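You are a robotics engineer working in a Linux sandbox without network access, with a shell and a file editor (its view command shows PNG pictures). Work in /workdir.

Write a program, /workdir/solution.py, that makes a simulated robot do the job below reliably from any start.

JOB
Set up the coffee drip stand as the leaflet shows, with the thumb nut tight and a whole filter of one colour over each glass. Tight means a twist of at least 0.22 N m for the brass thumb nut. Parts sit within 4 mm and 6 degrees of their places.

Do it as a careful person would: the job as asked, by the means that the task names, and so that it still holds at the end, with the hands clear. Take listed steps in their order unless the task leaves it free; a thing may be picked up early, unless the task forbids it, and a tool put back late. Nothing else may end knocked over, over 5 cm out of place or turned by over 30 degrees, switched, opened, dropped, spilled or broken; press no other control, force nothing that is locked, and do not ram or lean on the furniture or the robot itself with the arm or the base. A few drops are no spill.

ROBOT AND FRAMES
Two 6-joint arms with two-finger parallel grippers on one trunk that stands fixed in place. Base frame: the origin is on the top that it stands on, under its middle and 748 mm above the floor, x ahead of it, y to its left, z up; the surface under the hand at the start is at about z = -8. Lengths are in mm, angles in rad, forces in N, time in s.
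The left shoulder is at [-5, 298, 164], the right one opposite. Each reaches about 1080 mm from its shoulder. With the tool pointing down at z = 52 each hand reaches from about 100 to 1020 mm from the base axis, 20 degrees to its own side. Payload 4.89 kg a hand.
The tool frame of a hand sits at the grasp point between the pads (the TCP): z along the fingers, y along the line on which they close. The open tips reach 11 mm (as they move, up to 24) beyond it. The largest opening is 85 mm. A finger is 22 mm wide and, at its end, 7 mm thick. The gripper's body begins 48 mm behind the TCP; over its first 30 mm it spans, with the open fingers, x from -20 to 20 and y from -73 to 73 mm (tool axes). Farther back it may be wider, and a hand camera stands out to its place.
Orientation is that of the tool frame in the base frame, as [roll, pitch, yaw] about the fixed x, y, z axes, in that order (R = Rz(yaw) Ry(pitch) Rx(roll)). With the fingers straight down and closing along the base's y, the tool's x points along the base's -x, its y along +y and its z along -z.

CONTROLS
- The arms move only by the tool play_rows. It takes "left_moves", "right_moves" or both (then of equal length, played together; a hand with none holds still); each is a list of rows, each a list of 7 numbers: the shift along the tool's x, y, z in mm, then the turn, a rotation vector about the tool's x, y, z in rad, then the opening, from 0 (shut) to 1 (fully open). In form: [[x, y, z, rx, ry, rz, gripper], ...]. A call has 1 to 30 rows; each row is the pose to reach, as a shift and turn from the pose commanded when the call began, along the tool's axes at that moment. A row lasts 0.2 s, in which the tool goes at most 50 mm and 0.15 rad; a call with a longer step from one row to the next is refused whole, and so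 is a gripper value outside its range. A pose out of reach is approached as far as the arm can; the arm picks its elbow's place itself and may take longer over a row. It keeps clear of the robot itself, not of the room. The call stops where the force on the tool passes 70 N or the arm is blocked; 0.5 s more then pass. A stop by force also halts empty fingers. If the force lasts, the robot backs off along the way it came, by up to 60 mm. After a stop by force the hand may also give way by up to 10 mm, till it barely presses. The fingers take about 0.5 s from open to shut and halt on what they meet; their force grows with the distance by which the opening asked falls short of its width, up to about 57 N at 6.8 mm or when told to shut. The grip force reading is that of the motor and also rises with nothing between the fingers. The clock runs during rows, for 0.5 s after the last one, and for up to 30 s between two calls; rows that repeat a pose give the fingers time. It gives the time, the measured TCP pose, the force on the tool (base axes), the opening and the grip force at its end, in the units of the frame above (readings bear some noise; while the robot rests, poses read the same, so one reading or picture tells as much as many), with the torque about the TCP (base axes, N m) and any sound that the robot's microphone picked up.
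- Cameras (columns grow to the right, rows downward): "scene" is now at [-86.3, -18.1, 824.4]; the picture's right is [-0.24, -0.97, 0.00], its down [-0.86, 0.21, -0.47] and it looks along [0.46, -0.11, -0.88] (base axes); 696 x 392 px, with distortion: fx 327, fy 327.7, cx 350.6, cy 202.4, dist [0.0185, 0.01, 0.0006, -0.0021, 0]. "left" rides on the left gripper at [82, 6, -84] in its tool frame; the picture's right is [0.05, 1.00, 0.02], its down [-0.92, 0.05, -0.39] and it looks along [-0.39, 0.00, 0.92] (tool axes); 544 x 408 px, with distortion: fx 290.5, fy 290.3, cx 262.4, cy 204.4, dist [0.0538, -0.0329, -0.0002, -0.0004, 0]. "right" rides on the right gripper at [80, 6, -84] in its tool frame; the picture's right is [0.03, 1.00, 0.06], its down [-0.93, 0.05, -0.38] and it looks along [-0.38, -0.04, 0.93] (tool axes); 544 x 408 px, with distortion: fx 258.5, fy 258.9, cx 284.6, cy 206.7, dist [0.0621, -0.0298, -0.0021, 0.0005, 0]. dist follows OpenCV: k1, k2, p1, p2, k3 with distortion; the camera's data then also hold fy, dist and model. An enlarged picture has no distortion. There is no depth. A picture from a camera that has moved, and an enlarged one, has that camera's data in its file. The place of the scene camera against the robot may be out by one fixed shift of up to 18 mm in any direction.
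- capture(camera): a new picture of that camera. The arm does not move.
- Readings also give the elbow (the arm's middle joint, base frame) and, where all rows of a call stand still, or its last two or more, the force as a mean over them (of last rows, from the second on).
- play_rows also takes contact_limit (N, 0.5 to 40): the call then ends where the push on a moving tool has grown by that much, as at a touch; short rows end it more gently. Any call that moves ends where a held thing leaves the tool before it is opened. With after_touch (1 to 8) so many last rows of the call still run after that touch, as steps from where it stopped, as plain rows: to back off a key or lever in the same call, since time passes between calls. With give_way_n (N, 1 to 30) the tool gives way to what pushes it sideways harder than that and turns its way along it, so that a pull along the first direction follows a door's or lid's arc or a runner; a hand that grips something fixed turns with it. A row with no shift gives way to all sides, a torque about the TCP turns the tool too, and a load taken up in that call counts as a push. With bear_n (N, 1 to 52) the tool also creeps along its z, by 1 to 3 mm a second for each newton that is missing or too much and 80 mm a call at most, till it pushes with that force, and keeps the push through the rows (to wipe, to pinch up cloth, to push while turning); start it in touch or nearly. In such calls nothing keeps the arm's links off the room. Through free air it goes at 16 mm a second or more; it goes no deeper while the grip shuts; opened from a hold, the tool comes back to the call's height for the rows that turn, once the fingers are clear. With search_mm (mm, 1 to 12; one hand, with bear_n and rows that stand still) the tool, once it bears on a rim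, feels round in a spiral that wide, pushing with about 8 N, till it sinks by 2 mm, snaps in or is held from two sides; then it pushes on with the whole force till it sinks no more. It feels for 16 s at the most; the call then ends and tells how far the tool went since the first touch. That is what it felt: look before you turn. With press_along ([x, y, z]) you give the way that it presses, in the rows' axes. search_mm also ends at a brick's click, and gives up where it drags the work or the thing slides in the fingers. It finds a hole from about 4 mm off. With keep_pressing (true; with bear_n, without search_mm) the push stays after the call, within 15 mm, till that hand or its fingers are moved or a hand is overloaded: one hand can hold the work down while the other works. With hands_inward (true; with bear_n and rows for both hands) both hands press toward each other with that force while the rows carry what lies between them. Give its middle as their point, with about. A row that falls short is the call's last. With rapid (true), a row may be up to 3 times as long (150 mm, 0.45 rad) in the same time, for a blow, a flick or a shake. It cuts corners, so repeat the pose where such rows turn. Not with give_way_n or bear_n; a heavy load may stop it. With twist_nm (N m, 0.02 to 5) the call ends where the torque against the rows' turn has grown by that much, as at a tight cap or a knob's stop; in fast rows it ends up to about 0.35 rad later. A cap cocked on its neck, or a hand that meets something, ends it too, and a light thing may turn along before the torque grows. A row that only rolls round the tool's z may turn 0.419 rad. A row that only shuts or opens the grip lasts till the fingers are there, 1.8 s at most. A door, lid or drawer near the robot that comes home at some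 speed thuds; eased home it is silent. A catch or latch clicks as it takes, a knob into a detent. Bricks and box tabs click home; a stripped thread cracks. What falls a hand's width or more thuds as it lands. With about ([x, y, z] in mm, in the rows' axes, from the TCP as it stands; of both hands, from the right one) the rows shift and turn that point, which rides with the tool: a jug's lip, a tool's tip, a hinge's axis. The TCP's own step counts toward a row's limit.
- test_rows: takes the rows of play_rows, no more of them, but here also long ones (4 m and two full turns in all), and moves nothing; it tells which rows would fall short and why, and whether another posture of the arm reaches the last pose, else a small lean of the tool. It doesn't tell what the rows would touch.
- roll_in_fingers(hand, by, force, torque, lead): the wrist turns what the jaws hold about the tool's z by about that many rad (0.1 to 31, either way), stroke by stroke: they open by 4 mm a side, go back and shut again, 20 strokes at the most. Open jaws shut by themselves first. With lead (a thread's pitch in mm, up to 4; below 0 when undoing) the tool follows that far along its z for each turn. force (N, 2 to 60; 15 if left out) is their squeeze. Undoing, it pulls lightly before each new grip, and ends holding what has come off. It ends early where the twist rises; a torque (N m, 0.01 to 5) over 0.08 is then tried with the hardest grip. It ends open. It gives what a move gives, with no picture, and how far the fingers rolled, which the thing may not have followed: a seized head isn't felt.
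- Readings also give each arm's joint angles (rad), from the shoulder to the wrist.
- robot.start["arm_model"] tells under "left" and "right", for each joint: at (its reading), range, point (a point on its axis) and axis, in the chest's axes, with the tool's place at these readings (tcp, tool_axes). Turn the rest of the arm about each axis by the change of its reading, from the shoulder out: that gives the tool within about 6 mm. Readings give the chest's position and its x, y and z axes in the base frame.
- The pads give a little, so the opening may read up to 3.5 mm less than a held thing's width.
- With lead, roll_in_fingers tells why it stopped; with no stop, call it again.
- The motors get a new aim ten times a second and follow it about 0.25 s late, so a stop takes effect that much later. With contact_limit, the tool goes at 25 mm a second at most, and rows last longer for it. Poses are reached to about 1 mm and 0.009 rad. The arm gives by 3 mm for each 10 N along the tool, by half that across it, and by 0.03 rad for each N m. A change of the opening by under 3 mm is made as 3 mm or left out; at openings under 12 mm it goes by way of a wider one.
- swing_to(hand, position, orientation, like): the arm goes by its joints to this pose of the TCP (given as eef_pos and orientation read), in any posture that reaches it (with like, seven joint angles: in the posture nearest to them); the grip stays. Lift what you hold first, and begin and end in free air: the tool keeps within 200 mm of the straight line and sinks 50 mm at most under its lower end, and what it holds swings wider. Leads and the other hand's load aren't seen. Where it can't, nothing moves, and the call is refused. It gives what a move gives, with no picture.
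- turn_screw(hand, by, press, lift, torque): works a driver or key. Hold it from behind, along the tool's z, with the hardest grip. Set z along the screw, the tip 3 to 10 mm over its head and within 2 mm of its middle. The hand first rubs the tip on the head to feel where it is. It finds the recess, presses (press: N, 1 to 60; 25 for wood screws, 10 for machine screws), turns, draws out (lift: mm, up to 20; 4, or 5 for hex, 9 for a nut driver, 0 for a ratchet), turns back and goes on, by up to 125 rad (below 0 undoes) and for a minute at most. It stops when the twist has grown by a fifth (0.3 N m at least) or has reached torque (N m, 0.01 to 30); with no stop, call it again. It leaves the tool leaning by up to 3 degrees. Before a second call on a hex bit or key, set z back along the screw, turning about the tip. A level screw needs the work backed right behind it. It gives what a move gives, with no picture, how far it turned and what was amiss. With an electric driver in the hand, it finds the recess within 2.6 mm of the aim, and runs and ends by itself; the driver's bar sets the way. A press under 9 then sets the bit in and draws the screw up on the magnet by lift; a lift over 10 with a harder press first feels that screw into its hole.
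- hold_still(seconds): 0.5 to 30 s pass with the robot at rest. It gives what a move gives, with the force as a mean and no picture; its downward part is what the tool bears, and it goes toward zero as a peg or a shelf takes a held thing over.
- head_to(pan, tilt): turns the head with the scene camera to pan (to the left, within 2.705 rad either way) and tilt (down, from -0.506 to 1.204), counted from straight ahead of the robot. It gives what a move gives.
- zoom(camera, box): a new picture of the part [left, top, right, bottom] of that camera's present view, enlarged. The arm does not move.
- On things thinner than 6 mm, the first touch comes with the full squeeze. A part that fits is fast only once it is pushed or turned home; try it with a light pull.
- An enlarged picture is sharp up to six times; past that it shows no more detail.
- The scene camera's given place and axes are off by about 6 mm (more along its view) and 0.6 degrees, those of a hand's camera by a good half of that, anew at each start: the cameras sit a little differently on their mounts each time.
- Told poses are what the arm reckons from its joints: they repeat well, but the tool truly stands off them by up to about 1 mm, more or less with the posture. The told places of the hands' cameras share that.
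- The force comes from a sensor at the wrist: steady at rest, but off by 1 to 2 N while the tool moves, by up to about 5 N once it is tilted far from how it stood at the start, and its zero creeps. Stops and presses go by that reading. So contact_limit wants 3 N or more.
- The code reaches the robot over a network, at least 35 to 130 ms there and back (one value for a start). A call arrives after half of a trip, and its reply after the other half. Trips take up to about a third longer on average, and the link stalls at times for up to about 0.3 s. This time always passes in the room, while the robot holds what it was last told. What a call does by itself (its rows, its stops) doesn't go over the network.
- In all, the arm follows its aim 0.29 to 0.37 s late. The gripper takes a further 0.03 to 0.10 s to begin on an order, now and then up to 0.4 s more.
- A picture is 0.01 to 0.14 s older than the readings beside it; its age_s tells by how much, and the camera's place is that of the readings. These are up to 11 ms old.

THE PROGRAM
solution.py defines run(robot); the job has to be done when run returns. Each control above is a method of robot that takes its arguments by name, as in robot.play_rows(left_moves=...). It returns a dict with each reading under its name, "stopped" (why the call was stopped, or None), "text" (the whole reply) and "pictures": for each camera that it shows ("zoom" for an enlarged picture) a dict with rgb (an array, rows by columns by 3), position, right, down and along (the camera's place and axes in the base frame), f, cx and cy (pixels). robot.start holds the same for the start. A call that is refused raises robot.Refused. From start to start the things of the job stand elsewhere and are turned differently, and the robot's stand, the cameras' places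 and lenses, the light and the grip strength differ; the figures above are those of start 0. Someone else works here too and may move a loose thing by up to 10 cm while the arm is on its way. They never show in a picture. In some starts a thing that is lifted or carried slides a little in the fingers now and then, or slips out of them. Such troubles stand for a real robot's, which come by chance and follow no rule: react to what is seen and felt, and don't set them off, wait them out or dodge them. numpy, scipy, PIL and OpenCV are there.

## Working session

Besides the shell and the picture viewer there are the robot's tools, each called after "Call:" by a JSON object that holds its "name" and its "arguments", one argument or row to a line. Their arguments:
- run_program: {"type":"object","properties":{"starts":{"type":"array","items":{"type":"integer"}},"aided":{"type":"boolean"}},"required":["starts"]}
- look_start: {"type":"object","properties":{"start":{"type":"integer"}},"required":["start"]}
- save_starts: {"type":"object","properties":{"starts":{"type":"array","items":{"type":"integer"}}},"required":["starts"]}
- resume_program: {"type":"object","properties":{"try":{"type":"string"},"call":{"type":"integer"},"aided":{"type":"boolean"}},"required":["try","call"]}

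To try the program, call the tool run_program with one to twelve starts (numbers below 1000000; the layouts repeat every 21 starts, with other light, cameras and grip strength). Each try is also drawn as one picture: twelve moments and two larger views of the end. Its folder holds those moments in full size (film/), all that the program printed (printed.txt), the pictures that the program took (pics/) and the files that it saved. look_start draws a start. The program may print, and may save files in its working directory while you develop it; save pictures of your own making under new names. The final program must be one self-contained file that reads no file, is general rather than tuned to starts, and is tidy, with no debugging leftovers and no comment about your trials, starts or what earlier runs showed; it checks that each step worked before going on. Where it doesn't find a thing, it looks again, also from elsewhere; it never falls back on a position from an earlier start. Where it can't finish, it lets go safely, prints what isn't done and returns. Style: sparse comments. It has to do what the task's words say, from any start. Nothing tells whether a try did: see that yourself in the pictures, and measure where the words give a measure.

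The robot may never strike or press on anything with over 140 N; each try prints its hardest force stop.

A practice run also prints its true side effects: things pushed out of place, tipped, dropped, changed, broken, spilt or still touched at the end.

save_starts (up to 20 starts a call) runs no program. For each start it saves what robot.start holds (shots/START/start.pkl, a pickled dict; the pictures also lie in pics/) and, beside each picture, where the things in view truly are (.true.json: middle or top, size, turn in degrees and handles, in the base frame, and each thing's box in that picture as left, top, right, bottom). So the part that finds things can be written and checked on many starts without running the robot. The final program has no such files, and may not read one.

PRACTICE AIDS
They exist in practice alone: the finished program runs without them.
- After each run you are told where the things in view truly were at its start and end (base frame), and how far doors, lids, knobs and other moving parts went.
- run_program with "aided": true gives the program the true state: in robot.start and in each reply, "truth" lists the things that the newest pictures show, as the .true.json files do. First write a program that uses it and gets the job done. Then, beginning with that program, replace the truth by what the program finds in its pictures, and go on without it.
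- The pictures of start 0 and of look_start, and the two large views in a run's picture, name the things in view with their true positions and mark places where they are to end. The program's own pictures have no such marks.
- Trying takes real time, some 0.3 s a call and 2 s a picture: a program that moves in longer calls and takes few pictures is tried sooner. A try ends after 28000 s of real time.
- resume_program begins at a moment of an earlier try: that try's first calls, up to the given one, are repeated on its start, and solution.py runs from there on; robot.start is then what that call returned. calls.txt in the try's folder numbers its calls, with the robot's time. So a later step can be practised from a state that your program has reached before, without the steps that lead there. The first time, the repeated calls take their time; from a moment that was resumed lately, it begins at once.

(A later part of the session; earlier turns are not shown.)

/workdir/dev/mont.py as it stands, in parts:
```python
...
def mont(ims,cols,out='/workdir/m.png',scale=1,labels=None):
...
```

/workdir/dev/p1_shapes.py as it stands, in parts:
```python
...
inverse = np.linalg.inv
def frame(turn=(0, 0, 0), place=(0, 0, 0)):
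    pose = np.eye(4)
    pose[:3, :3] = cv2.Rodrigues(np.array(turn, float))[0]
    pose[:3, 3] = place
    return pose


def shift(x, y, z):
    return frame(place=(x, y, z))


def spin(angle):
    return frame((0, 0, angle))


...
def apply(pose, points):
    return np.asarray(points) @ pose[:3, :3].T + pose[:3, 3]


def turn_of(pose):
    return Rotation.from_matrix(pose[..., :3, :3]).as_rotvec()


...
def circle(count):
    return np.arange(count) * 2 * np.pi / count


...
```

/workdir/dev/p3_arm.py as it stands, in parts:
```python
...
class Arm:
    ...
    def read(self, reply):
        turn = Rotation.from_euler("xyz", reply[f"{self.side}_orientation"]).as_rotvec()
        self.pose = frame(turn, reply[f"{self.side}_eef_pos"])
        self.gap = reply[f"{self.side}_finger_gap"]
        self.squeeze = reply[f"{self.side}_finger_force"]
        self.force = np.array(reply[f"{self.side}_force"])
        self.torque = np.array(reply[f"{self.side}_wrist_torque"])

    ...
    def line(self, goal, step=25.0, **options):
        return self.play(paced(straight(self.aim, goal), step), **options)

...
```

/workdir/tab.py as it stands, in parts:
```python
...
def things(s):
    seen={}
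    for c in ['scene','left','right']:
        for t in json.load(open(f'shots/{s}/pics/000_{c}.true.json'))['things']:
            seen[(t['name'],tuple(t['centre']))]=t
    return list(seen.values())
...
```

```bash
cd /workdir; cat tab.py; python3 -c "
from tab import things
import numpy as np
for s in range(40):
    T=things(s)
    out=[]
    for t in (T.values() if isinstance(T,dict) else T):
        if 'glass' in t['name']:
            c=np.array(t['centre']); d=min(np.hypot(c[0]-60,c[1]-420),np.hypot(c[0]-60,c[1]+420))
            out.append((int(d),t['foot_top_z'][1],tuple(c[:2].astype(int).tolist())))
    print(s,s%21,out)
" 2>&1 | tail -42; python3 -c "
import pickle
f=open('/workdir/runs/012_start15/calls.pkl','rb')
while True:
    try: c=pickle.load(f)
    except EOFError: break
    print(c['n'],[(t['centre'],t['tilt'],t['foot_top_z']) for t in c['rep'].get('truth') or [] if 'glass' in t['name']])
"
```

```text
import json,pickle,collections,sys,os
def things(s):
    seen={}
    for c in ['scene','left','right']:
        for t in json.load(open(f'shots/{s}/pics/000_{c}.true.json'))['things']:
            seen[(t['name'],tuple(t['centre']))]=t
    return list(seen.values())
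if __name__=='__main__':
  for s in [0,21,13,34]:
    print(s)
    for t in things(s): print('  ',t['name'],t['centre'],t.get('size'),t.get('yaw'),t.get('tilt'))
  for s in sorted(map(int,os.listdir('shots'))):
    print(s,s%21,[(t['name'],t['tilt']) for t in things(s) if (t.get('tilt') or 0)>2])
0 0 [(322, 77.0, (361, -537)), (241, 77.0, (200, 223))]
1 1 [(352, 76.0, (338, 204)), (419, 76.0, (421, -634))]
2 2 [(324, 72.0, (336, 590)), (384, 72.0, (430, 526))]
3 3 [(382, 74.0, (392, 610)), (292, 74.0, (278, -225))]
4 4 [(279, 75.0, (284, -253)), (326, 75.0, (343, 583))]
5 5 [(297, 75.0, (344, 508)), (272, 86.0, (326, -363))]
6 6 [(226, 70.0, (187, 232)), (424, 70.0, (426, -636))]
7 7 [(318, 72.0, (275, 655)), (182, 72.0, (158, -266))]
8 8 [(291, 66.0, (208, -671)), (363, 66.0, (291, -701))]
9 9 [(345, 70.0, (350, 607)), (267, 70.0, (262, 595))]
10 10 [(282, 76.0, (297, 573)), (269, 76.0, (289, -277))]
11 11 [(356, 68.0, (329, 186)), (336, 68.0, (289, -667))]
12 12 [(259, 66.0, (287, 546)), (172, 66.0, (212, 501))]
13 13 [(337, 70.0, (284, 673)), (303, 75.0, (285, -217))]
14 14 [(343, 72.0, (394, 499)), (262, 72.0, (304, 518))]
15 15 [(166, 84.0, (127, -268)), (204, 84.0, (205, -276))]
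16 16 [(275, 70.0, (308, 301)), (375, 70.0, (424, -511))]
17 17 [(281, 73.0, (317, 534)), (279, 73.0, (294, -267))]
18 18 [(353, 71.0, (347, 626)), (257, 71.0, (230, -226))]
19 19 [(371, 73.0, (324, 158)), (422, 73.0, (447, -590))]
20 20 [(354, 80.0, (372, 588)), (302, 80.0, (294, -229))]
21 0 [(322, 77.0, (361, -537)), (241, 77.0, (200, 223))]
22 1 [(352, 76.0, (338, 204)), (419, 76.0, (420, -635))]
23 2 [(324, 72.0, (336, 590)), (384, 72.0, (430, 526))]
24 3 [(382, 74.0, (392, 610)), (292, 74.0, (278, -225))]
25 4 [(279, 75.0, (284, -253)), (326, 75.0, (343, 583))]
26 5 [(297, 75.0, (344, 508)), (271, 86.0, (325, -362))]
27 6 [(226, 70.0, (187, 232)), (424, 70.0, (426, -636))]
28 7 [(318, 72.0, (275, 655)), (182, 72.0, (158, -266))]
29 8 [(363, 66.0, (291, -701))]
30 9 [(345, 70.0, (350, 607)), (267, 70.0, (262, 595))]
31 10 [(282, 76.0, (297, 573)), (269, 76.0, (289, -277))]
32 11 [(357, 68.0, (330, 186)), (336, 68.0, (289, -666))]
33 12 [(259, 66.0, (287, 546)), (172, 66.0, (212, 501))]
34 13 [(286, 80.0, (281, 602)), (303, 75.0, (285, -217))]
35 14 [(344, 72.0, (395, 499)), (263, 72.0, (305, 518))]
36 15 [(166, 84.0, (127, -268)), (204, 84.0, (205, -276))]
37 16 [(275, 70.0, (308, 301)), (375, 70.0, (424, -511))]
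38 17 [(281, 73.0, (317, 534)), (279, 73.0, (294, -267))]
39 18 [(353, 71.0, (347, 626)), (257, 71.0, (230, -226))]
0 [([127.0, -268.0, 44.0], 0, [3.0, 84.0]), ([205.0, -276.0, 44.0], 0, [3.0, 84.0])]
1 [([127.0, -268.0, 44.0], 0, [3.0, 84.0]), ([205.0, -276.0, 44.0], 0, [3.0, 84.0])]
2 [([127.0, -268.0, 44.0], 0, [3.0, 84.0]), ([205.0, -276.0, 44.0], 0, [3.0, 84.0])]
3 [([127.0, -268.0, 44.0], 0, [3.0, 84.0]), ([205.0, -276.0, 44.0], 0, [3.0, 84.0])]
4 [([127.0, -268.0, 44.0], 0, [3.0, 84.0]), ([205.0, -276.0, 44.0], 0, [3.0, 84.0])]
5 [([127.0, -268.0, 44.0], 0, [3.0, 84.0]), ([205.0, -276.0, 44.0], 0, [3.0, 84.0])]
6 [([127.0, -268.0, 44.0], 0, [3.0, 84.0]), ([205.0, -276.0, 44.0], 0, [3.0, 84.0])]
7 [([127.0, -268.0, 44.0], 0, [3.0, 84.0]), ([205.0, -276.0, 44.0], 0, [3.0, 84.0])]
8 [([127.0, -268.0, 44.0], 0, [3.0, 84.0]), ([205.0, -276.0, 44.0], 0, [3.0, 84.0])]
9 [([150.0, -270.0, 44.0], 0, [3.0, 84.0]), ([211.0, -275.0, 44.0], 0, [3.0, 84.0])]
10 [([150.0, -270.0, 44.0], 0, [3.0, 84.0]), ([211.0, -275.0, 44.0], 0, [3.0, 84.0])]
11 [([150.0, -270.0, 44.0], 0, [3.0, 84.0]), ([211.0, -275.0, 44.0], 0, [3.0, 84.0])]
12 [([203.0, -322.0, 44.0], 2, [2.0, 86.0]), ([231.0, -258.0, 43.0], 0, [3.0, 84.0])]
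```

```bash
cd /workdir; python3 -c "
import cv2
ims=[cv2.imread('runs/012_start15/film/'+f) for f in ('00_0s.png','06_11s.png','11_14s.png')]
print(ims[0].shape)
h,w=ims[0].shape[:2]
import numpy as np
cv2.imwrite('m.png',np.hstack([cv2.resize(i[int(h*.4):int(h*.95),int(w*.5):int(w*.85)],None,fx=2.2,fy=2.2) for i in ims]))"
```

```text
(400, 640, 3)
```

View /workdir/m.png

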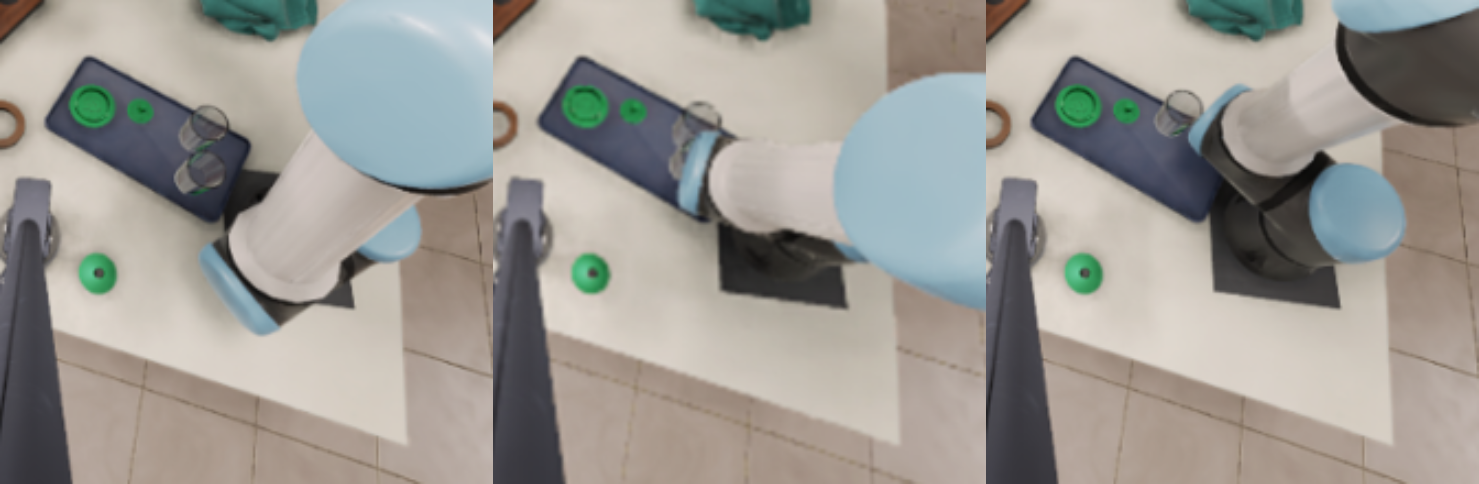

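```bash
cd /workdir
cat > dev/data.py <<'E'
import pickle,glob,cv2,numpy as np,os
def calls(run):
    run=run if run.startswith('/') else '/workdir/runs/'+run
    out=[]
    with open(run+'/calls.pkl','rb') as f:
        while True:
            try: out.append(pickle.load(f))
            except EOFError: break
    files=sorted(glob.glob(run+'/pics/*_zoom.png'),key=lambda p:int(os.path.basename(p).split('_')[0]))
    z=[c for c in out if c['name']=='zoom']
    assert len(z)==len(files),(len(z),len(files))
    last=out[0]['rep']
    for c,f in zip(z,files): c['file']=f
    for c in out:
        if 'left_eef_pos' in c['rep']: last=c['rep']
        c['state']=last
    for k,p in out[0]['rep']['pictures'].items(): p['rgb']=rgb(run+f'/pics/000_{k}.png')
    return out
def rgb(f): return cv2.imread(f)[...,::-1].copy()
E
cd dev; python3 -c "
from data import *
from mont import mont
C=calls('012_start18')
Z=[c for c in C if c['name']=='zoom']
for c in Z[:40:3]: print(c['n'],c['tag'],c['kw'],rgb(c['file']).shape,c['rep']['pictures']['zoom']['f'])
print(Z[0]['rep']['pictures']['zoom'])
P=[c for c in Z if c['tag'].startswith('place')]
P=P[0:2]+P[4:10]+P[14:16]+P[18:20]
mont([cv2.imread(c['file']) for c in P],4,scale=0.7,labels=[str(c['n']) for c in P])
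"; cat mont.py
```

```text
3 survey {'camera': 'right', 'box': [0, 0, 359, 269]} (410, 544, 3) 422.9
7 survey {'camera': 'right', 'box': [184, 0, 544, 269]} (410, 544, 3) 423.2
12 survey {'camera': 'right', 'box': [0, 0, 359, 269]} (410, 544, 3) 422.9
17 survey {'camera': 'left', 'box': [184, 0, 544, 269]} (410, 544, 3) 387.3
22 survey {'camera': 'left', 'box': [0, 0, 359, 269]} (410, 544, 3) 385.3
26 survey {'camera': 'left', 'box': [184, 0, 544, 269]} (410, 544, 3) 387.3
33 calib {'camera': 'left', 'box': [186, 60, 389, 187]} (410, 544, 3) 674.6
39 calib {'camera': 'left', 'box': [142, 29, 441, 212]} (410, 544, 3) 461.3
47 calib {'camera': 'right', 'box': [199, 0, 346, 225]} (410, 544, 3) 506.7
53 calib {'camera': 'right', 'box': [159, 0, 374, 267]} (410, 544, 3) 424.3
61 pick clear glass {'camera': 'left', 'box': [0, 0, 544, 408]} (410, 544, 3) 255.8
66 pick clear glass {'camera': 'left', 'box': [195, 149, 365, 338]} (410, 544, 3) 545.0
79 pick clear glass {'camera': 'right', 'box': [0, 0, 544, 408]} (410, 544, 3) 279.1
84 pick clear glass {'camera': 'right', 'box': [166, 149, 335, 339]} (410, 544, 3) 582.3
{'position': array([153.4, -87. , 498.2]), 'right': array([-0.9885,  0.1368, -0.0651]), 'down': array([0.1117, 0.9487, 0.2957]), 'along': array([ 0.1022,  0.285 , -0.9531]), 'f': 422.9, 'cx': 387.0, 'cy': 317.0, 'age_s': 0.037}
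import cv2,numpy as np,sys
def mont(ims,cols,out='/workdir/m.png',scale=1,labels=None):
    ims=[cv2.imread(i) if isinstance(i,str) else i for i in ims]
    ims=[np.ascontiguousarray(cv2.cvtColor(i,cv2.COLOR_GRAY2BGR) if i.ndim==2 else i) for i in ims]
    if scale!=1: ims=[cv2.resize(i,None,fx=scale,fy=scale,interpolation=cv2.INTER_AREA if scale<1 else cv2.INTER_CUBIC) for i in ims]
    h=max(i.shape[0] for i in ims);w=max(i.shape[1] for i in ims)
    rows=(len(ims)+cols-1)//cols
    M=np.zeros((rows*h,cols*w,3),np.uint8)
    for k,i in enumerate(ims):
        y,x=k//cols*h,k%cols*w
        M[y:y+i.shape[0],x:x+i.shape[1]]=i
        if labels:
            cv2.putText(M,str(labels[k]),(x+3,y+13),0,0.42,(0,0,0),3); cv2.putText(M,str(labels[k]),(x+3,y+13),0,0.42,(0,255,255),1)
    cv2.imwrite(out,M)
if __name__=='__main__':
    mont(sys.argv[3:],int(sys.argv[1]),scale=float(sys.argv[2]))
```

View /workdir/m.png

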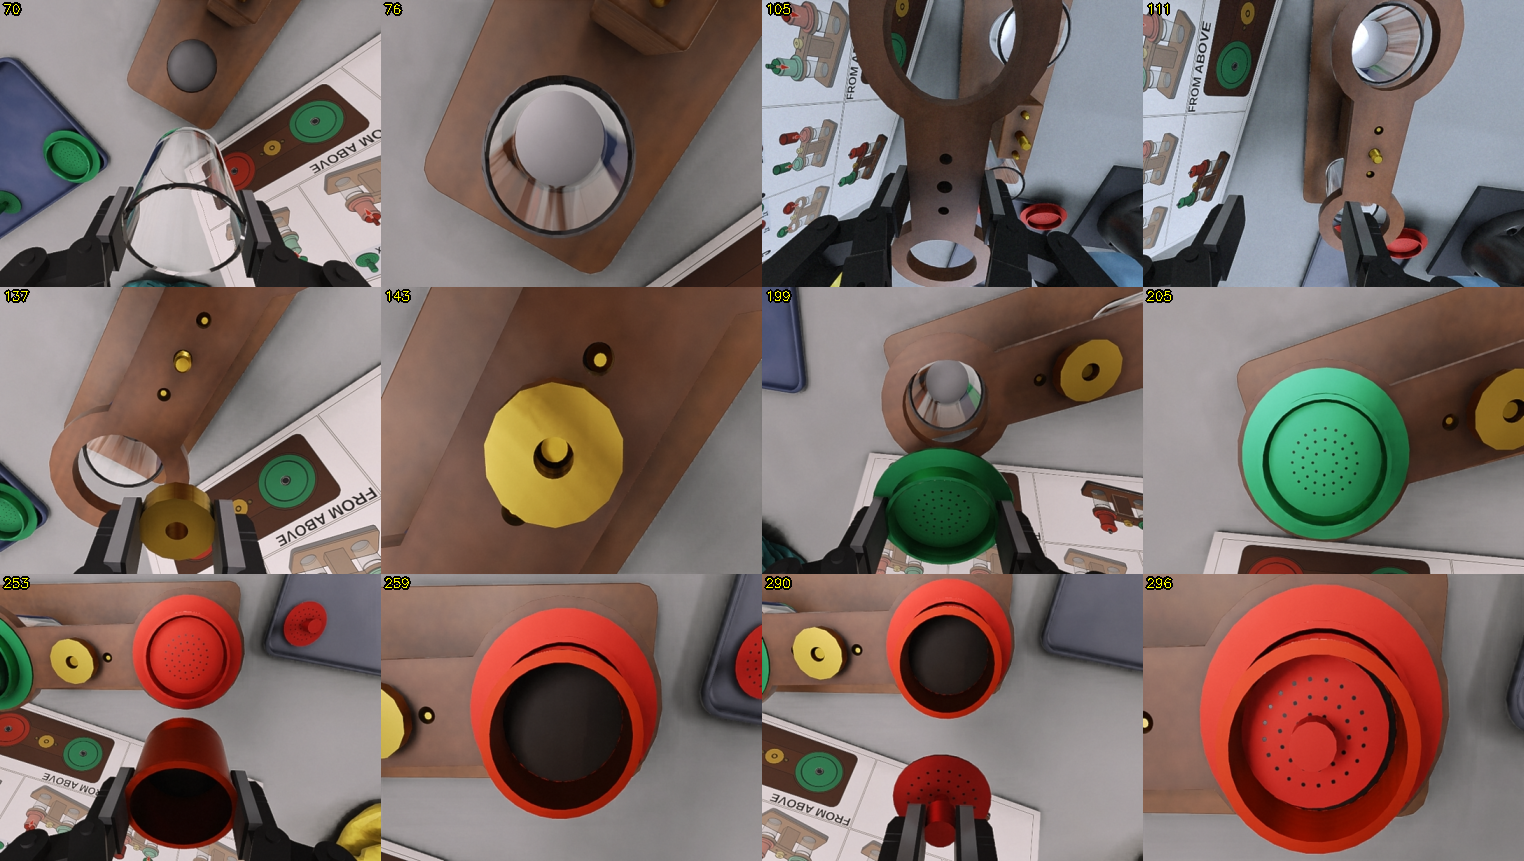

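```bash
cd /workdir/dev; cat > /tmp/a.py <<'E'
import sys; sys.path.insert(0,'/workdir/dev')
from data import *
exec(open('/workdir/dev/p1_shapes.py').read())
np.set_printoptions(suppress=True,precision=2,linewidth=160)
def pose(r,s): return frame(Rotation.from_euler('xyz',r[s+'_orientation']).as_rotvec(),r[s+'_eef_pos'])
for run in ('012_start19','012_start2','012_start5','012_start18','012_start8'):
  C=calls(run); allr=[]; ds=[]
  for s in ('left','right'):
    cmd=pose(C[0]['rep'],s); seg=[]; segs=[]
    for c in C[1:]:
        if c['name']=='play_rows' and s+'_moves' in c['kw']:
            r=c['kw'][s+'_moves'][-1]; cmd=cmd@frame(r[3:6],r[:3]); m=pose(c['rep'],s)
            if c['rep']['stopped'] or 'bear_n' in c['kw'] or 'out of reach' in c['rep']['text']:
                segs.append(seg); seg=[]; cmd=m
            else: seg.append((cmd,m,c['n']))
    segs.append(seg)
    for seg in segs:
        if len(seg)<7: continue
        A=[];b=[]
        p0=seg[0][0][:3,3]
        for cmd,m,n in seg:
            p=cmd[:3,3]-p0
            A.append(np.c_[np.eye(3),np.array([np.cross(e,p) for e in np.eye(3)]).T]); b.append(m[:3,3]-cmd[:3,3])
            A.append(np.c_[np.zeros((3,3)),200*np.eye(3)]); b.append(200*turn_of(m@inverse(cmd)))
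        A=np.vstack(A);b=np.hstack(b);x=np.linalg.lstsq(A,b,rcond=None)[0]
        r=(b-A@x).reshape(-1,6); allr.append(r); ds.append(x*[1,1,1,1000,1000,1000])
        if run=='012_start19' and any(n==125 for _,_,n in seg): print(ds[-1]); print(np.c_[[n for _,_,n in seg],r])
  r=np.vstack(allr); print(run,'rms',r.std(0),'p95',np.percentile(abs(r),95,axis=0),'delta rms',np.array(ds).std(0))
E
python3 /tmp/a.py
```

```text
012_start19 rms [1.09 0.41 0.93 0.44 0.52 0.58] p95 [2.39 0.86 1.19 0.96 0.91 1.27] delta rms [1.52 0.29 3.35 2.38 1.96 2.76]
012_start2 rms [0.56 0.35 0.78 0.52 0.48 0.46] p95 [0.99 0.72 1.42 0.96 0.92 0.87] delta rms [1.13 0.28 1.63 3.18 2.47 2.99]
012_start5 rms [0.71 0.35 0.91 0.49 0.49 0.64] p95 [1.37 0.63 2.06 0.94 0.95 0.93] delta rms [1.5  0.7  2.05 2.35 1.85 7.02]
012_start18 rms [0.64 0.42 1.13 0.49 0.52 0.55] p95 [1.11 0.79 2.92 0.91 0.98 0.85] delta rms [1.19 0.39 1.84 1.81 2.26 5.21]
012_start8 rms [0.33 0.35 1.22 0.54 0.49 0.52] p95 [0.68 0.79 2.26 0.93 0.98 0.73] delta rms [0.38 0.5  2.39 2.65 1.81 5.55]
```

```bash
cd /workdir/dev; cat > /tmp/a.py <<'E'
import sys; sys.path.insert(0,'/workdir/dev')
from data import *
exec(open('/workdir/dev/p1_shapes.py').read())
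np.set_printoptions(suppress=True,precision=1,linewidth=160)
def pose(r,s): return frame(Rotation.from_euler('xyz',r[s+'_orientation']).as_rotvec(),r[s+'_eef_pos'])
C=calls('012_start19')
for s in ('left',):
    cmd=pose(C[0]['rep'],s)
    for c in C[1:135]:
        if c['name']=='play_rows' and s+'_moves' in c['kw']:
            r=c['kw'][s+'_moves'][-1]; cmd=cmd@frame(r[3:6],r[:3]); m=pose(c['rep'],s)
            st=c['rep']['stopped'] or 'bear_n' in c['kw'] or 'out of reach' in c['rep']['text']
            print(c['n'],cmd[:3,3].round(0),m[:3,3]-cmd[:3,3],1000*turn_of(m@inverse(cmd)),c['rep']['chest position'],[k for k in c['kw'] if 'moves' not in k],'STOP' if st else '')
            if st: cmd=m
E
python3 /tmp/a.py
```

```text
2 [170.  30. 400.] [-0.7  0.3  0. ] [ 0.3 -1.5  0.1] [-0.1, 0.2, 164.0] [] 
5 [400. 110. 400.] [-0.4 -0.  -0.3] [ 0.5  3.2 -1.7] [-0.1, 0.2, 164.0] [] 
8 [400. 370. 400.] [-0.6  0.1  0.1] [-1.3 -1.4  1.4] [-0.1, 0.2, 164.0] [] 
11 [400. 630. 400.] [-0.7  0.9 -0. ] [-1.7 -3.9  3.9] [-0.1, 0.2, 164.0] [] 
14 [224. 914. 340.] [ 0.3 -0.1  0.2] [ 0.8 -2.4  0.3] [-0.1, 0.2, 164.0] [] 
31 [662. 233. 323.] [-0.7  0.1  0.2] [-2.  -3.9  3.5] [-0.1, 0.2, 164.0] [] 
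32 [ 408. -167.  316.] [-0.8  0.7 -0.6] [ 2.3  3.  -0.8] [-0.1, 0.2, 164.0] [] 
34 [ 473. -175.  218.] [-0.2  0.7 -0.5] [ 1.5 -0.   0.3] [-0.1, 0.2, 164.0] [] 
36 [587. -80. 214.] [-0.4 -0.  -0.1] [2.8 0.5 1.8] [-0.1, 0.2, 164.0] [] 
38 [ 526. -227.  176.] [-1.   0.5 -0.5] [ 0.3 -1.8  2.8] [-0.1, 0.2, 164.0] [] 
40 [ 419. -190.  320.] [-0.9  0.6 -0.1] [ 1.2  0.9 -3.6] [-0.1, 0.2, 164.0] [] 
42 [446. -96. 196.] [-0.8  0.7 -0.3] [-1.9  0.4  0.3] [-0.1, 0.2, 164.0] [] 
44 [225. 914. 340.] [0.3 0.1 0. ] [ 1.5 -2.2  0.2] [-0.1, 0.2, 164.0] [] 
59 [356. 119. 211.] [-0.8  0.3 -0.5] [ 0.6  0.5 -2.5] [-0.1, 0.2, 164.0] [] 
62 [324. 158. 133.] [-0.8  1.  -0.1] [ 0.7 -3.1  2.4] [-0.1, 0.2, 164.0] [] 
64 [324. 158.  68.] [-0.7  0.9 -1. ] [ 1.7 -1.5  2.5] [-0.1, 0.2, 164.0] ['contact_limit'] 
66 [324. 158.  68.] [-0.7  0.8  0. ] [ 0.7 -3.3  2.5] [-0.1, 0.2, 164.0] [] 
67 [324. 158. 133.] [-0.7  1.1 -0.5] [ 1.8 -1.7  2.8] [-0.1, 0.2, 164.0] [] 
68 [ 569. -216.  191.] [-0.8  0.4 -1.6] [-1.8  1.3  2.2] [-0.1, 0.2, 164.0] [] 
70 [ 533. -181.   92.] [-0.3 -0.2 -0.5] [-2.6  0.6  4.3] [-0.1, 0.2, 164.0] [] 
71 [ 533. -181.   92.] [-0.3 -0.2 -0.7] [-2.   1.4  4.4] [-0.1, 0.2, 164.0] [] 
72 [ 533. -181.   76.] [-0.4  0.3  4.8] [-2.1  1.5  4.6] [-0.1, 0.2, 164.0] ['contact_limit'] STOP
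73 [ 532. -181.   81.] [ 0.1 -0.1  0.2] [ 0. -0. -0.] [-0.1, 0.2, 164.0] [] 
74 [ 569. -215.  216.] [-0.1 -1.  -0.2] [ 5.7  0.1 -5.7] [-0.1, 0.2, 164.0] [] 
76 [289. 897. 330.] [ 4.4 -0.3  2.6] [ 4.4 -1.7 -5.9] [-0.1, 0.2, 164.0] [] 
77 [221. 914. 338.] [4.7 0.5 2.8] [  6.3  -3.7 -10.3] [-0.1, 0.2, 164.0] [] 
115 [383. 204. 182.] [ 3.9  1.1 -1.4] [ 8.8 -6.5 -5.1] [-0.1, 0.2, 164.0] [] 
118 [342. 232.  94.] [ 3.9  1.6 -0.4] [ 2.3 -4.7 -2.9] [-0.1, 0.2, 164.0] [] 
120 [341. 232.  29.] [ 4.3  1.8 -0.8] [ 3.2 -3.3 -3.7] [-0.1, 0.2, 164.0] ['contact_limit'] 
122 [341. 232.  29.] [4.3 1.9 0.5] [ 5.2 -5.5 -2.7] [-0.1, 0.2, 164.0] [] 
123 [341. 232.  94.] [ 4.5  1.9 -0.7] [ 3.2 -5.7 -3.4] [-0.1, 0.2, 164.0] [] 
124 [ 496. -199.  202.] [ 2.8  1.  -3.4] [ 4.6 -2.4 -0.2] [-0.1, 0.2, 164.0] [] 
126 [ 459. -164.  166.] [ 3.3  0.9 -3.5] [ 2.4 -1.5  0.1] [-0.1, 0.2, 164.0] [] 
127 [ 458. -164.  166.] [ 3.5  0.9 -3.6] [ 2.3 -1.4  0.5] [-0.1, 0.2, 164.0] [] 
128 [ 458. -164.  151.] [4.  1.  6.3] [ 2.2 -1.3  0.7] [-0.1, 0.2, 164.0] ['contact_limit'] STOP
129 [ 462. -163.  157.] [ 0. -0. -0.] [-0. -0. -0.] [-0.1, 0.2, 164.0] [] 
130 [ 496. -199.  225.] [-0.9  0.  -0.6] [ 7.1  0.1 -3.2] [-0.1, 0.2, 164.0] [] 
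132 [ 467. -162.  181.] [-0.2  0.6 -0.1] [3.7 2.2 1.3] [-0.1, 0.2, 164.0] [] 
133 [ 467. -162.  151.] [-0.5  0.5 -0. ] [4.  2.8 0.9] [-0.1, 0.2, 164.0] [] 
134 [ 467. -162.  151.] [-0.5  0.5 -0.1] [4.  2.8 0.9] [-0.1, 0.2, 164.0] [] 
```

```bash
cd /workdir/dev; cat > /tmp/a.py <<'E'
import sys; sys.path.insert(0,'/workdir/dev')
from data import *
import json,collections
exec(open('/workdir/dev/p1_shapes.py').read())
np.set_printoptions(suppress=True,precision=2,linewidth=200)
def proj(p,P):
    d=np.asarray(P,float)-p['position']; z=d@p['along']; return np.c_[d@p['right']/z*p['f']+p['cx'],d@p['down']/z*p['f']+p['cy']]
G=np.array([(x,y,-5) for x in range(100,520,20) for y in range(-460,461,20)])
def samp(im,px):
    px=px.round().astype(int); ok=(px[:,0]>=0)&(px[:,1]>=0)&(px[:,0]<im.shape[1])&(px[:,1]<im.shape[0]); return im[px[ok,1],px[ok,0]].astype(float)
W=np.full((800,1440,3),255,np.uint8)
col={'green':(0,160,0),'red p':(0,0,255),'brass':(0,200,220),'phin ':(0,70,130),'filte':(0,70,130),'teal ':(200,200,0),'yello':(255,0,255),'navy ':(255,0,0),'slate':(120,120,120)}
names=set()
for run in sorted(glob.glob('/workdir/runs/01[12]_*')):
    C=calls(run)
    for cam in ('left','right','scene'):
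        Z=[c for c in C if c['name']=='zoom' and c['kw']['camera']==cam and c['tag'] in('survey','calib')]
        if not Z: continue
        ims=[cv2.blur(rgb(c['file']),(3,3)) for c in Z]
        S=np.vstack([samp(im,proj(c['rep']['pictures']['zoom'],G)) for im,c in zip(ims,Z)])
        b=S.min(1); white=np.median(S[b>=np.percentile(b,60)],0); print(os.path.basename(run)[4:],cam,white,end=' | ')
        for im,c in zip(ims,Z):
            for t in c['rep']['truth']:
                names.add(t['name']); k=t['name'][:5]
                if k not in col: continue
                sz=t['size']; a=circle(12); r=min(sz[:2])*(.33 if k=='brass' else .42)
                P=np.c_[r*np.cos(a),r*np.sin(a),0*a]
                if k=='phin ': P=np.array([(x,y,-45) for x in (-115,-45,45,115) for y in (-38,38)])
                if k=='filte': P=np.array([(x,y,5) for x in (-30,30) for y in (-12,12)])
                if k=='brass': P[:,2]=7
                P=apply(shift(*t['centre'])@spin(np.radians(t['yaw'])),P)
                v=samp(im,proj(c['rep']['pictures']['zoom'],P))/white
                if not len(v): continue
                h=cv2.cvtColor(v[None].astype(np.float32),cv2.COLOR_RGB2HSV)[0]
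                for H,Sa,V in h:
                    if V>.12: cv2.circle(W,(int((H+40)%360*4),int(790-Sa*780)),1,col[k],-1)
    print()
for H in range(-40,320,20): cv2.putText(W,str(H),((H+40)*4,12),0,.4,(0,0,0)); cv2.line(W,((H+40)*4,0),((H+40)*4,800),(200,200,200))
for s in range(10): cv2.putText(W,str(s/10),(0,790-s*78),0,.4,(0,0,0)); cv2.line(W,(0,790-s*78),(1440,790-s*78),(200,200,200))
cv2.imwrite('/workdir/m.png',W); print(names)
E
python3 /tmp/a.py
```

```text
start12 left [228. 254. 239.] | Traceback (most recent call last):
  File "/tmp/a.py", line 26, in <module>
    sz=t['size']; a=circle(12); r=min(sz[:2])*(.33 if k=='brass' else .42)
       ~^^^^^^^^
KeyError: 'size'
```

View /workdir/m.png

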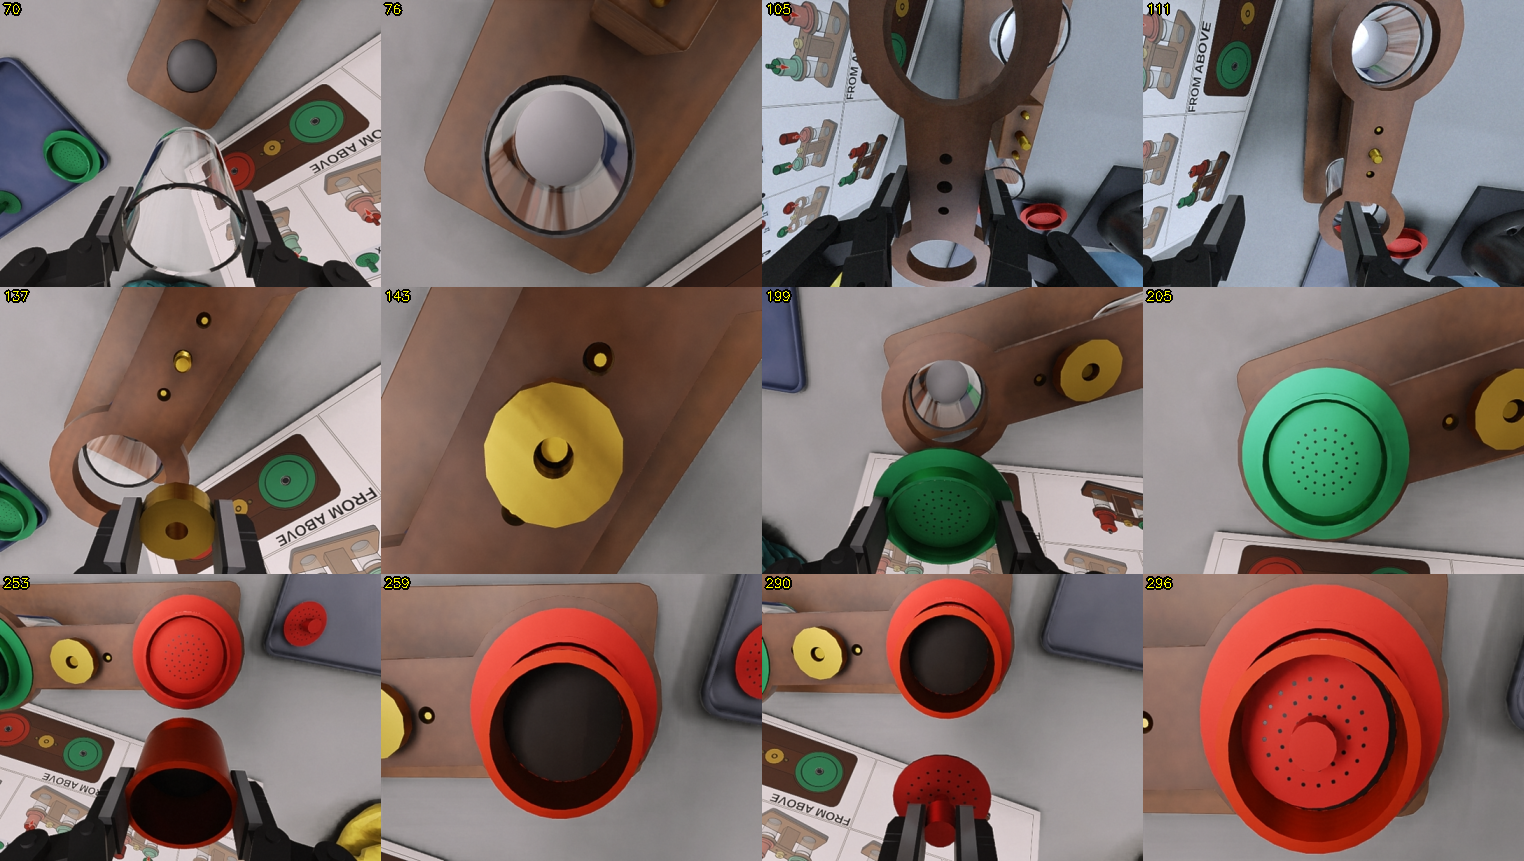

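```bash
cd /workdir/dev; sed -i "s/sz=t\['size'\]/sz=t.get('size',[60,60])/; s/t\['yaw'\]/t.get('yaw',0)/" /tmp/a.py; python3 /tmp/a.py
```

```text
start12 left [228. 254. 239.] | start12 right [203. 217. 191.] | start12 scene [220. 245. 225.] | 
start17 left [208. 201. 172.] | start17 right [216. 219. 190.] | start17 scene [199. 206. 179.] | 
start6 left [163. 160. 160.] | start6 right [170. 167. 161.] | start6 scene [160. 152. 142.] | 
start7 left [181. 178. 169.] | start7 right [198. 194. 181.] | start7 scene [198. 196. 183.] | 
start13 left [157. 160. 164.] | start13 right [155. 158. 162.] | start13 scene [172. 178. 184.] | 
start15 right [204. 203. 194.] | 
start16 left [206. 220. 199.] | start16 right [194. 209. 197.] | start16 scene [210. 231. 223.] | 
start18 left [165. 159. 160.] | start18 right [153. 163. 177.] | start18 scene [157. 159. 166.] | 
start19 left [157. 155. 154.] | start19 right [167. 168. 172.] | start19 scene [181. 182. 185.] | 
start2 left [198. 210. 189.] | start2 right [206. 221. 201.] | start2 scene [220. 233. 210.] | 
start5 left [192. 198. 182.] | start5 right [181. 192. 176.] | start5 scene [194. 203. 187.] | 
start8 left [197. 200. 197.] | start8 right [175. 178. 175.] | start8 scene [192. 204. 209.] | 
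{'tasting glass', 'green phin chamber', 'red phin saucer', 'brass thumb nut', 'drip stand leaflet', 'green phin press', 'navy parts tray', 'slate parts tray', 'phin stand base', 'red phin press', 'red phin chamber', 'filter bridge', 'green phin saucer', 'green phin lid', 'yellow t-shirt', 'red phin lid', 'teal shorts'}
```

View /workdir/m.png

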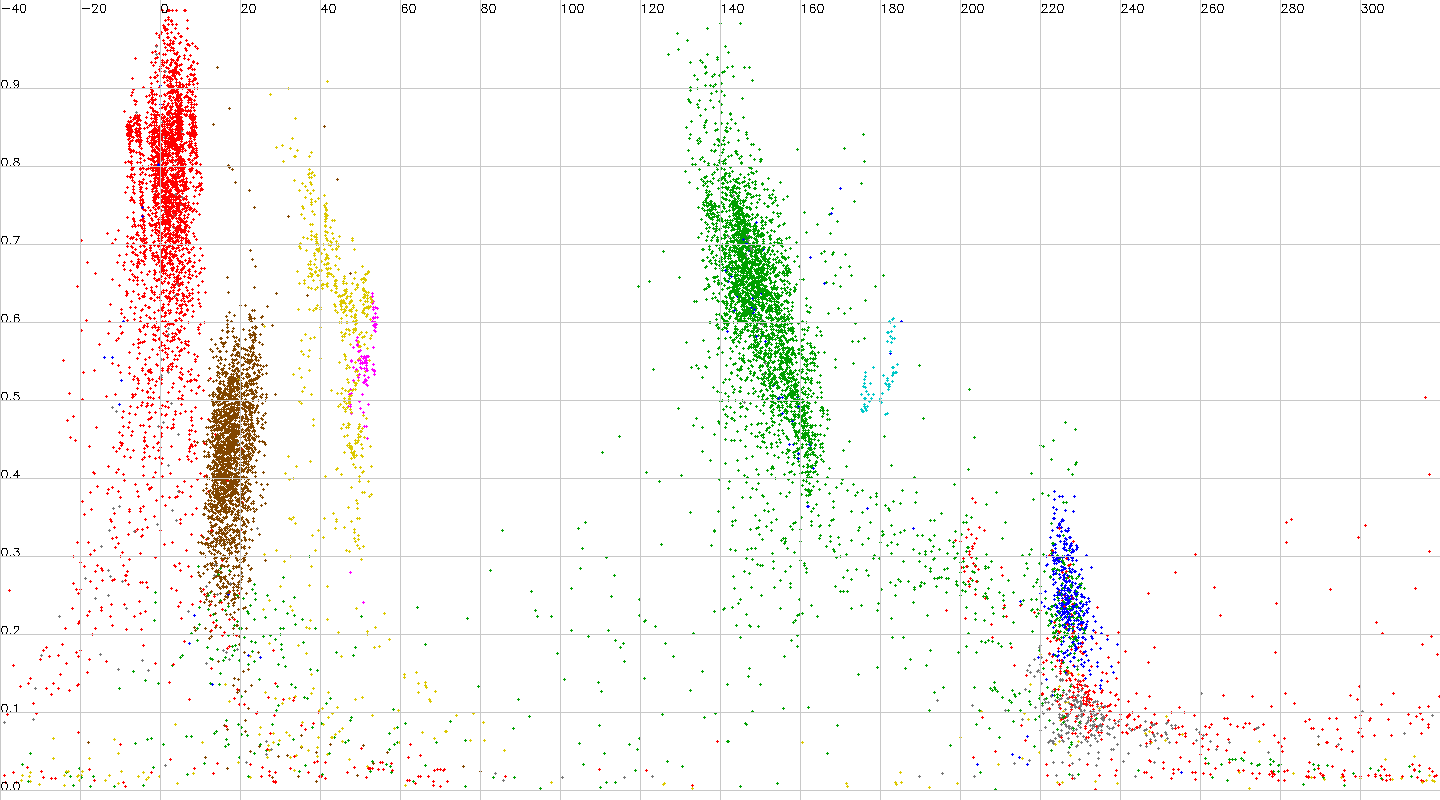

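```bash
cd /workdir/dev; mkdir -p old; cp p1_shapes.py p2_vision.py p3_arm.py old/; cat > /tmp/a.py <<'E'
import sys; sys.path.insert(0,'/workdir/dev')
from data import *
C=calls('012_start18')
for a,b in zip(C,C[1:]):
    if a['name']==b['name']=='zoom' and a['kw']['box']==[0,0,544,408]:
        pa,pb=a['rep']['pictures']['zoom'],b['rep']['pictures']['zoom']; k=pb['f']/pa['f']
        A=cv2.imread(a['file'],0).astype(np.float32);B=cv2.GaussianBlur(cv2.imread(b['file'],0).astype(np.float32),(0,0),k*.5)
        M=np.float32([[1/k,0,pa['cx']-pb['cx']/k],[0,1/k,pa['cy']-pb['cy']/k]])
        Aw=cv2.warpAffine(A,M,B.shape[::-1],flags=cv2.INTER_CUBIC|cv2.WARP_INVERSE_MAP,borderMode=1)
        cc,W=cv2.findTransformECC(B,Aw,np.eye(2,3,dtype=np.float32),cv2.MOTION_AFFINE)
        d=W@[272,205,1]-[272,205]
        print(round(k,2),round(cc,3),(d/(k-1)).round(2),W[0,0].round(4),W[1,1].round(4))
E
python3 /tmp/a.py
```

```text
4.35 0.989 [-0.32 -0.32] 1.0006 0.9987
3.81 0.987 [-0.41 -0.39] 1.0028 1.0015
1.71 0.995 [-0.18 -0.41] 1.0014 1.001
5.04 0.988 [-0.15 -0.18] 1.0044 1.015
5.04 0.984 [-0.16 -0.32] 1.0018 1.0013
3.4 0.984 [-0.34 -0.4 ] 0.9995 1.0011
3.37 0.991 [-0.05 -0.44] 1.0019 0.9961
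3.85 0.993 [-0.22 -0.37] 0.9988 0.9964
4.13 0.995 [-0.25 -0.11] 0.9968 0.9897
4.85 0.985 [-0.34 -0.72] 1.0055 1.0086
4.17 0.989 [-0.19 -0.5 ] 1.0022 1.0022
3.51 0.983 [-0.3  -0.38] 1.0069 1.0141
4.7 0.988 [-0.34 -0.2 ] 1.0041 1.012
```

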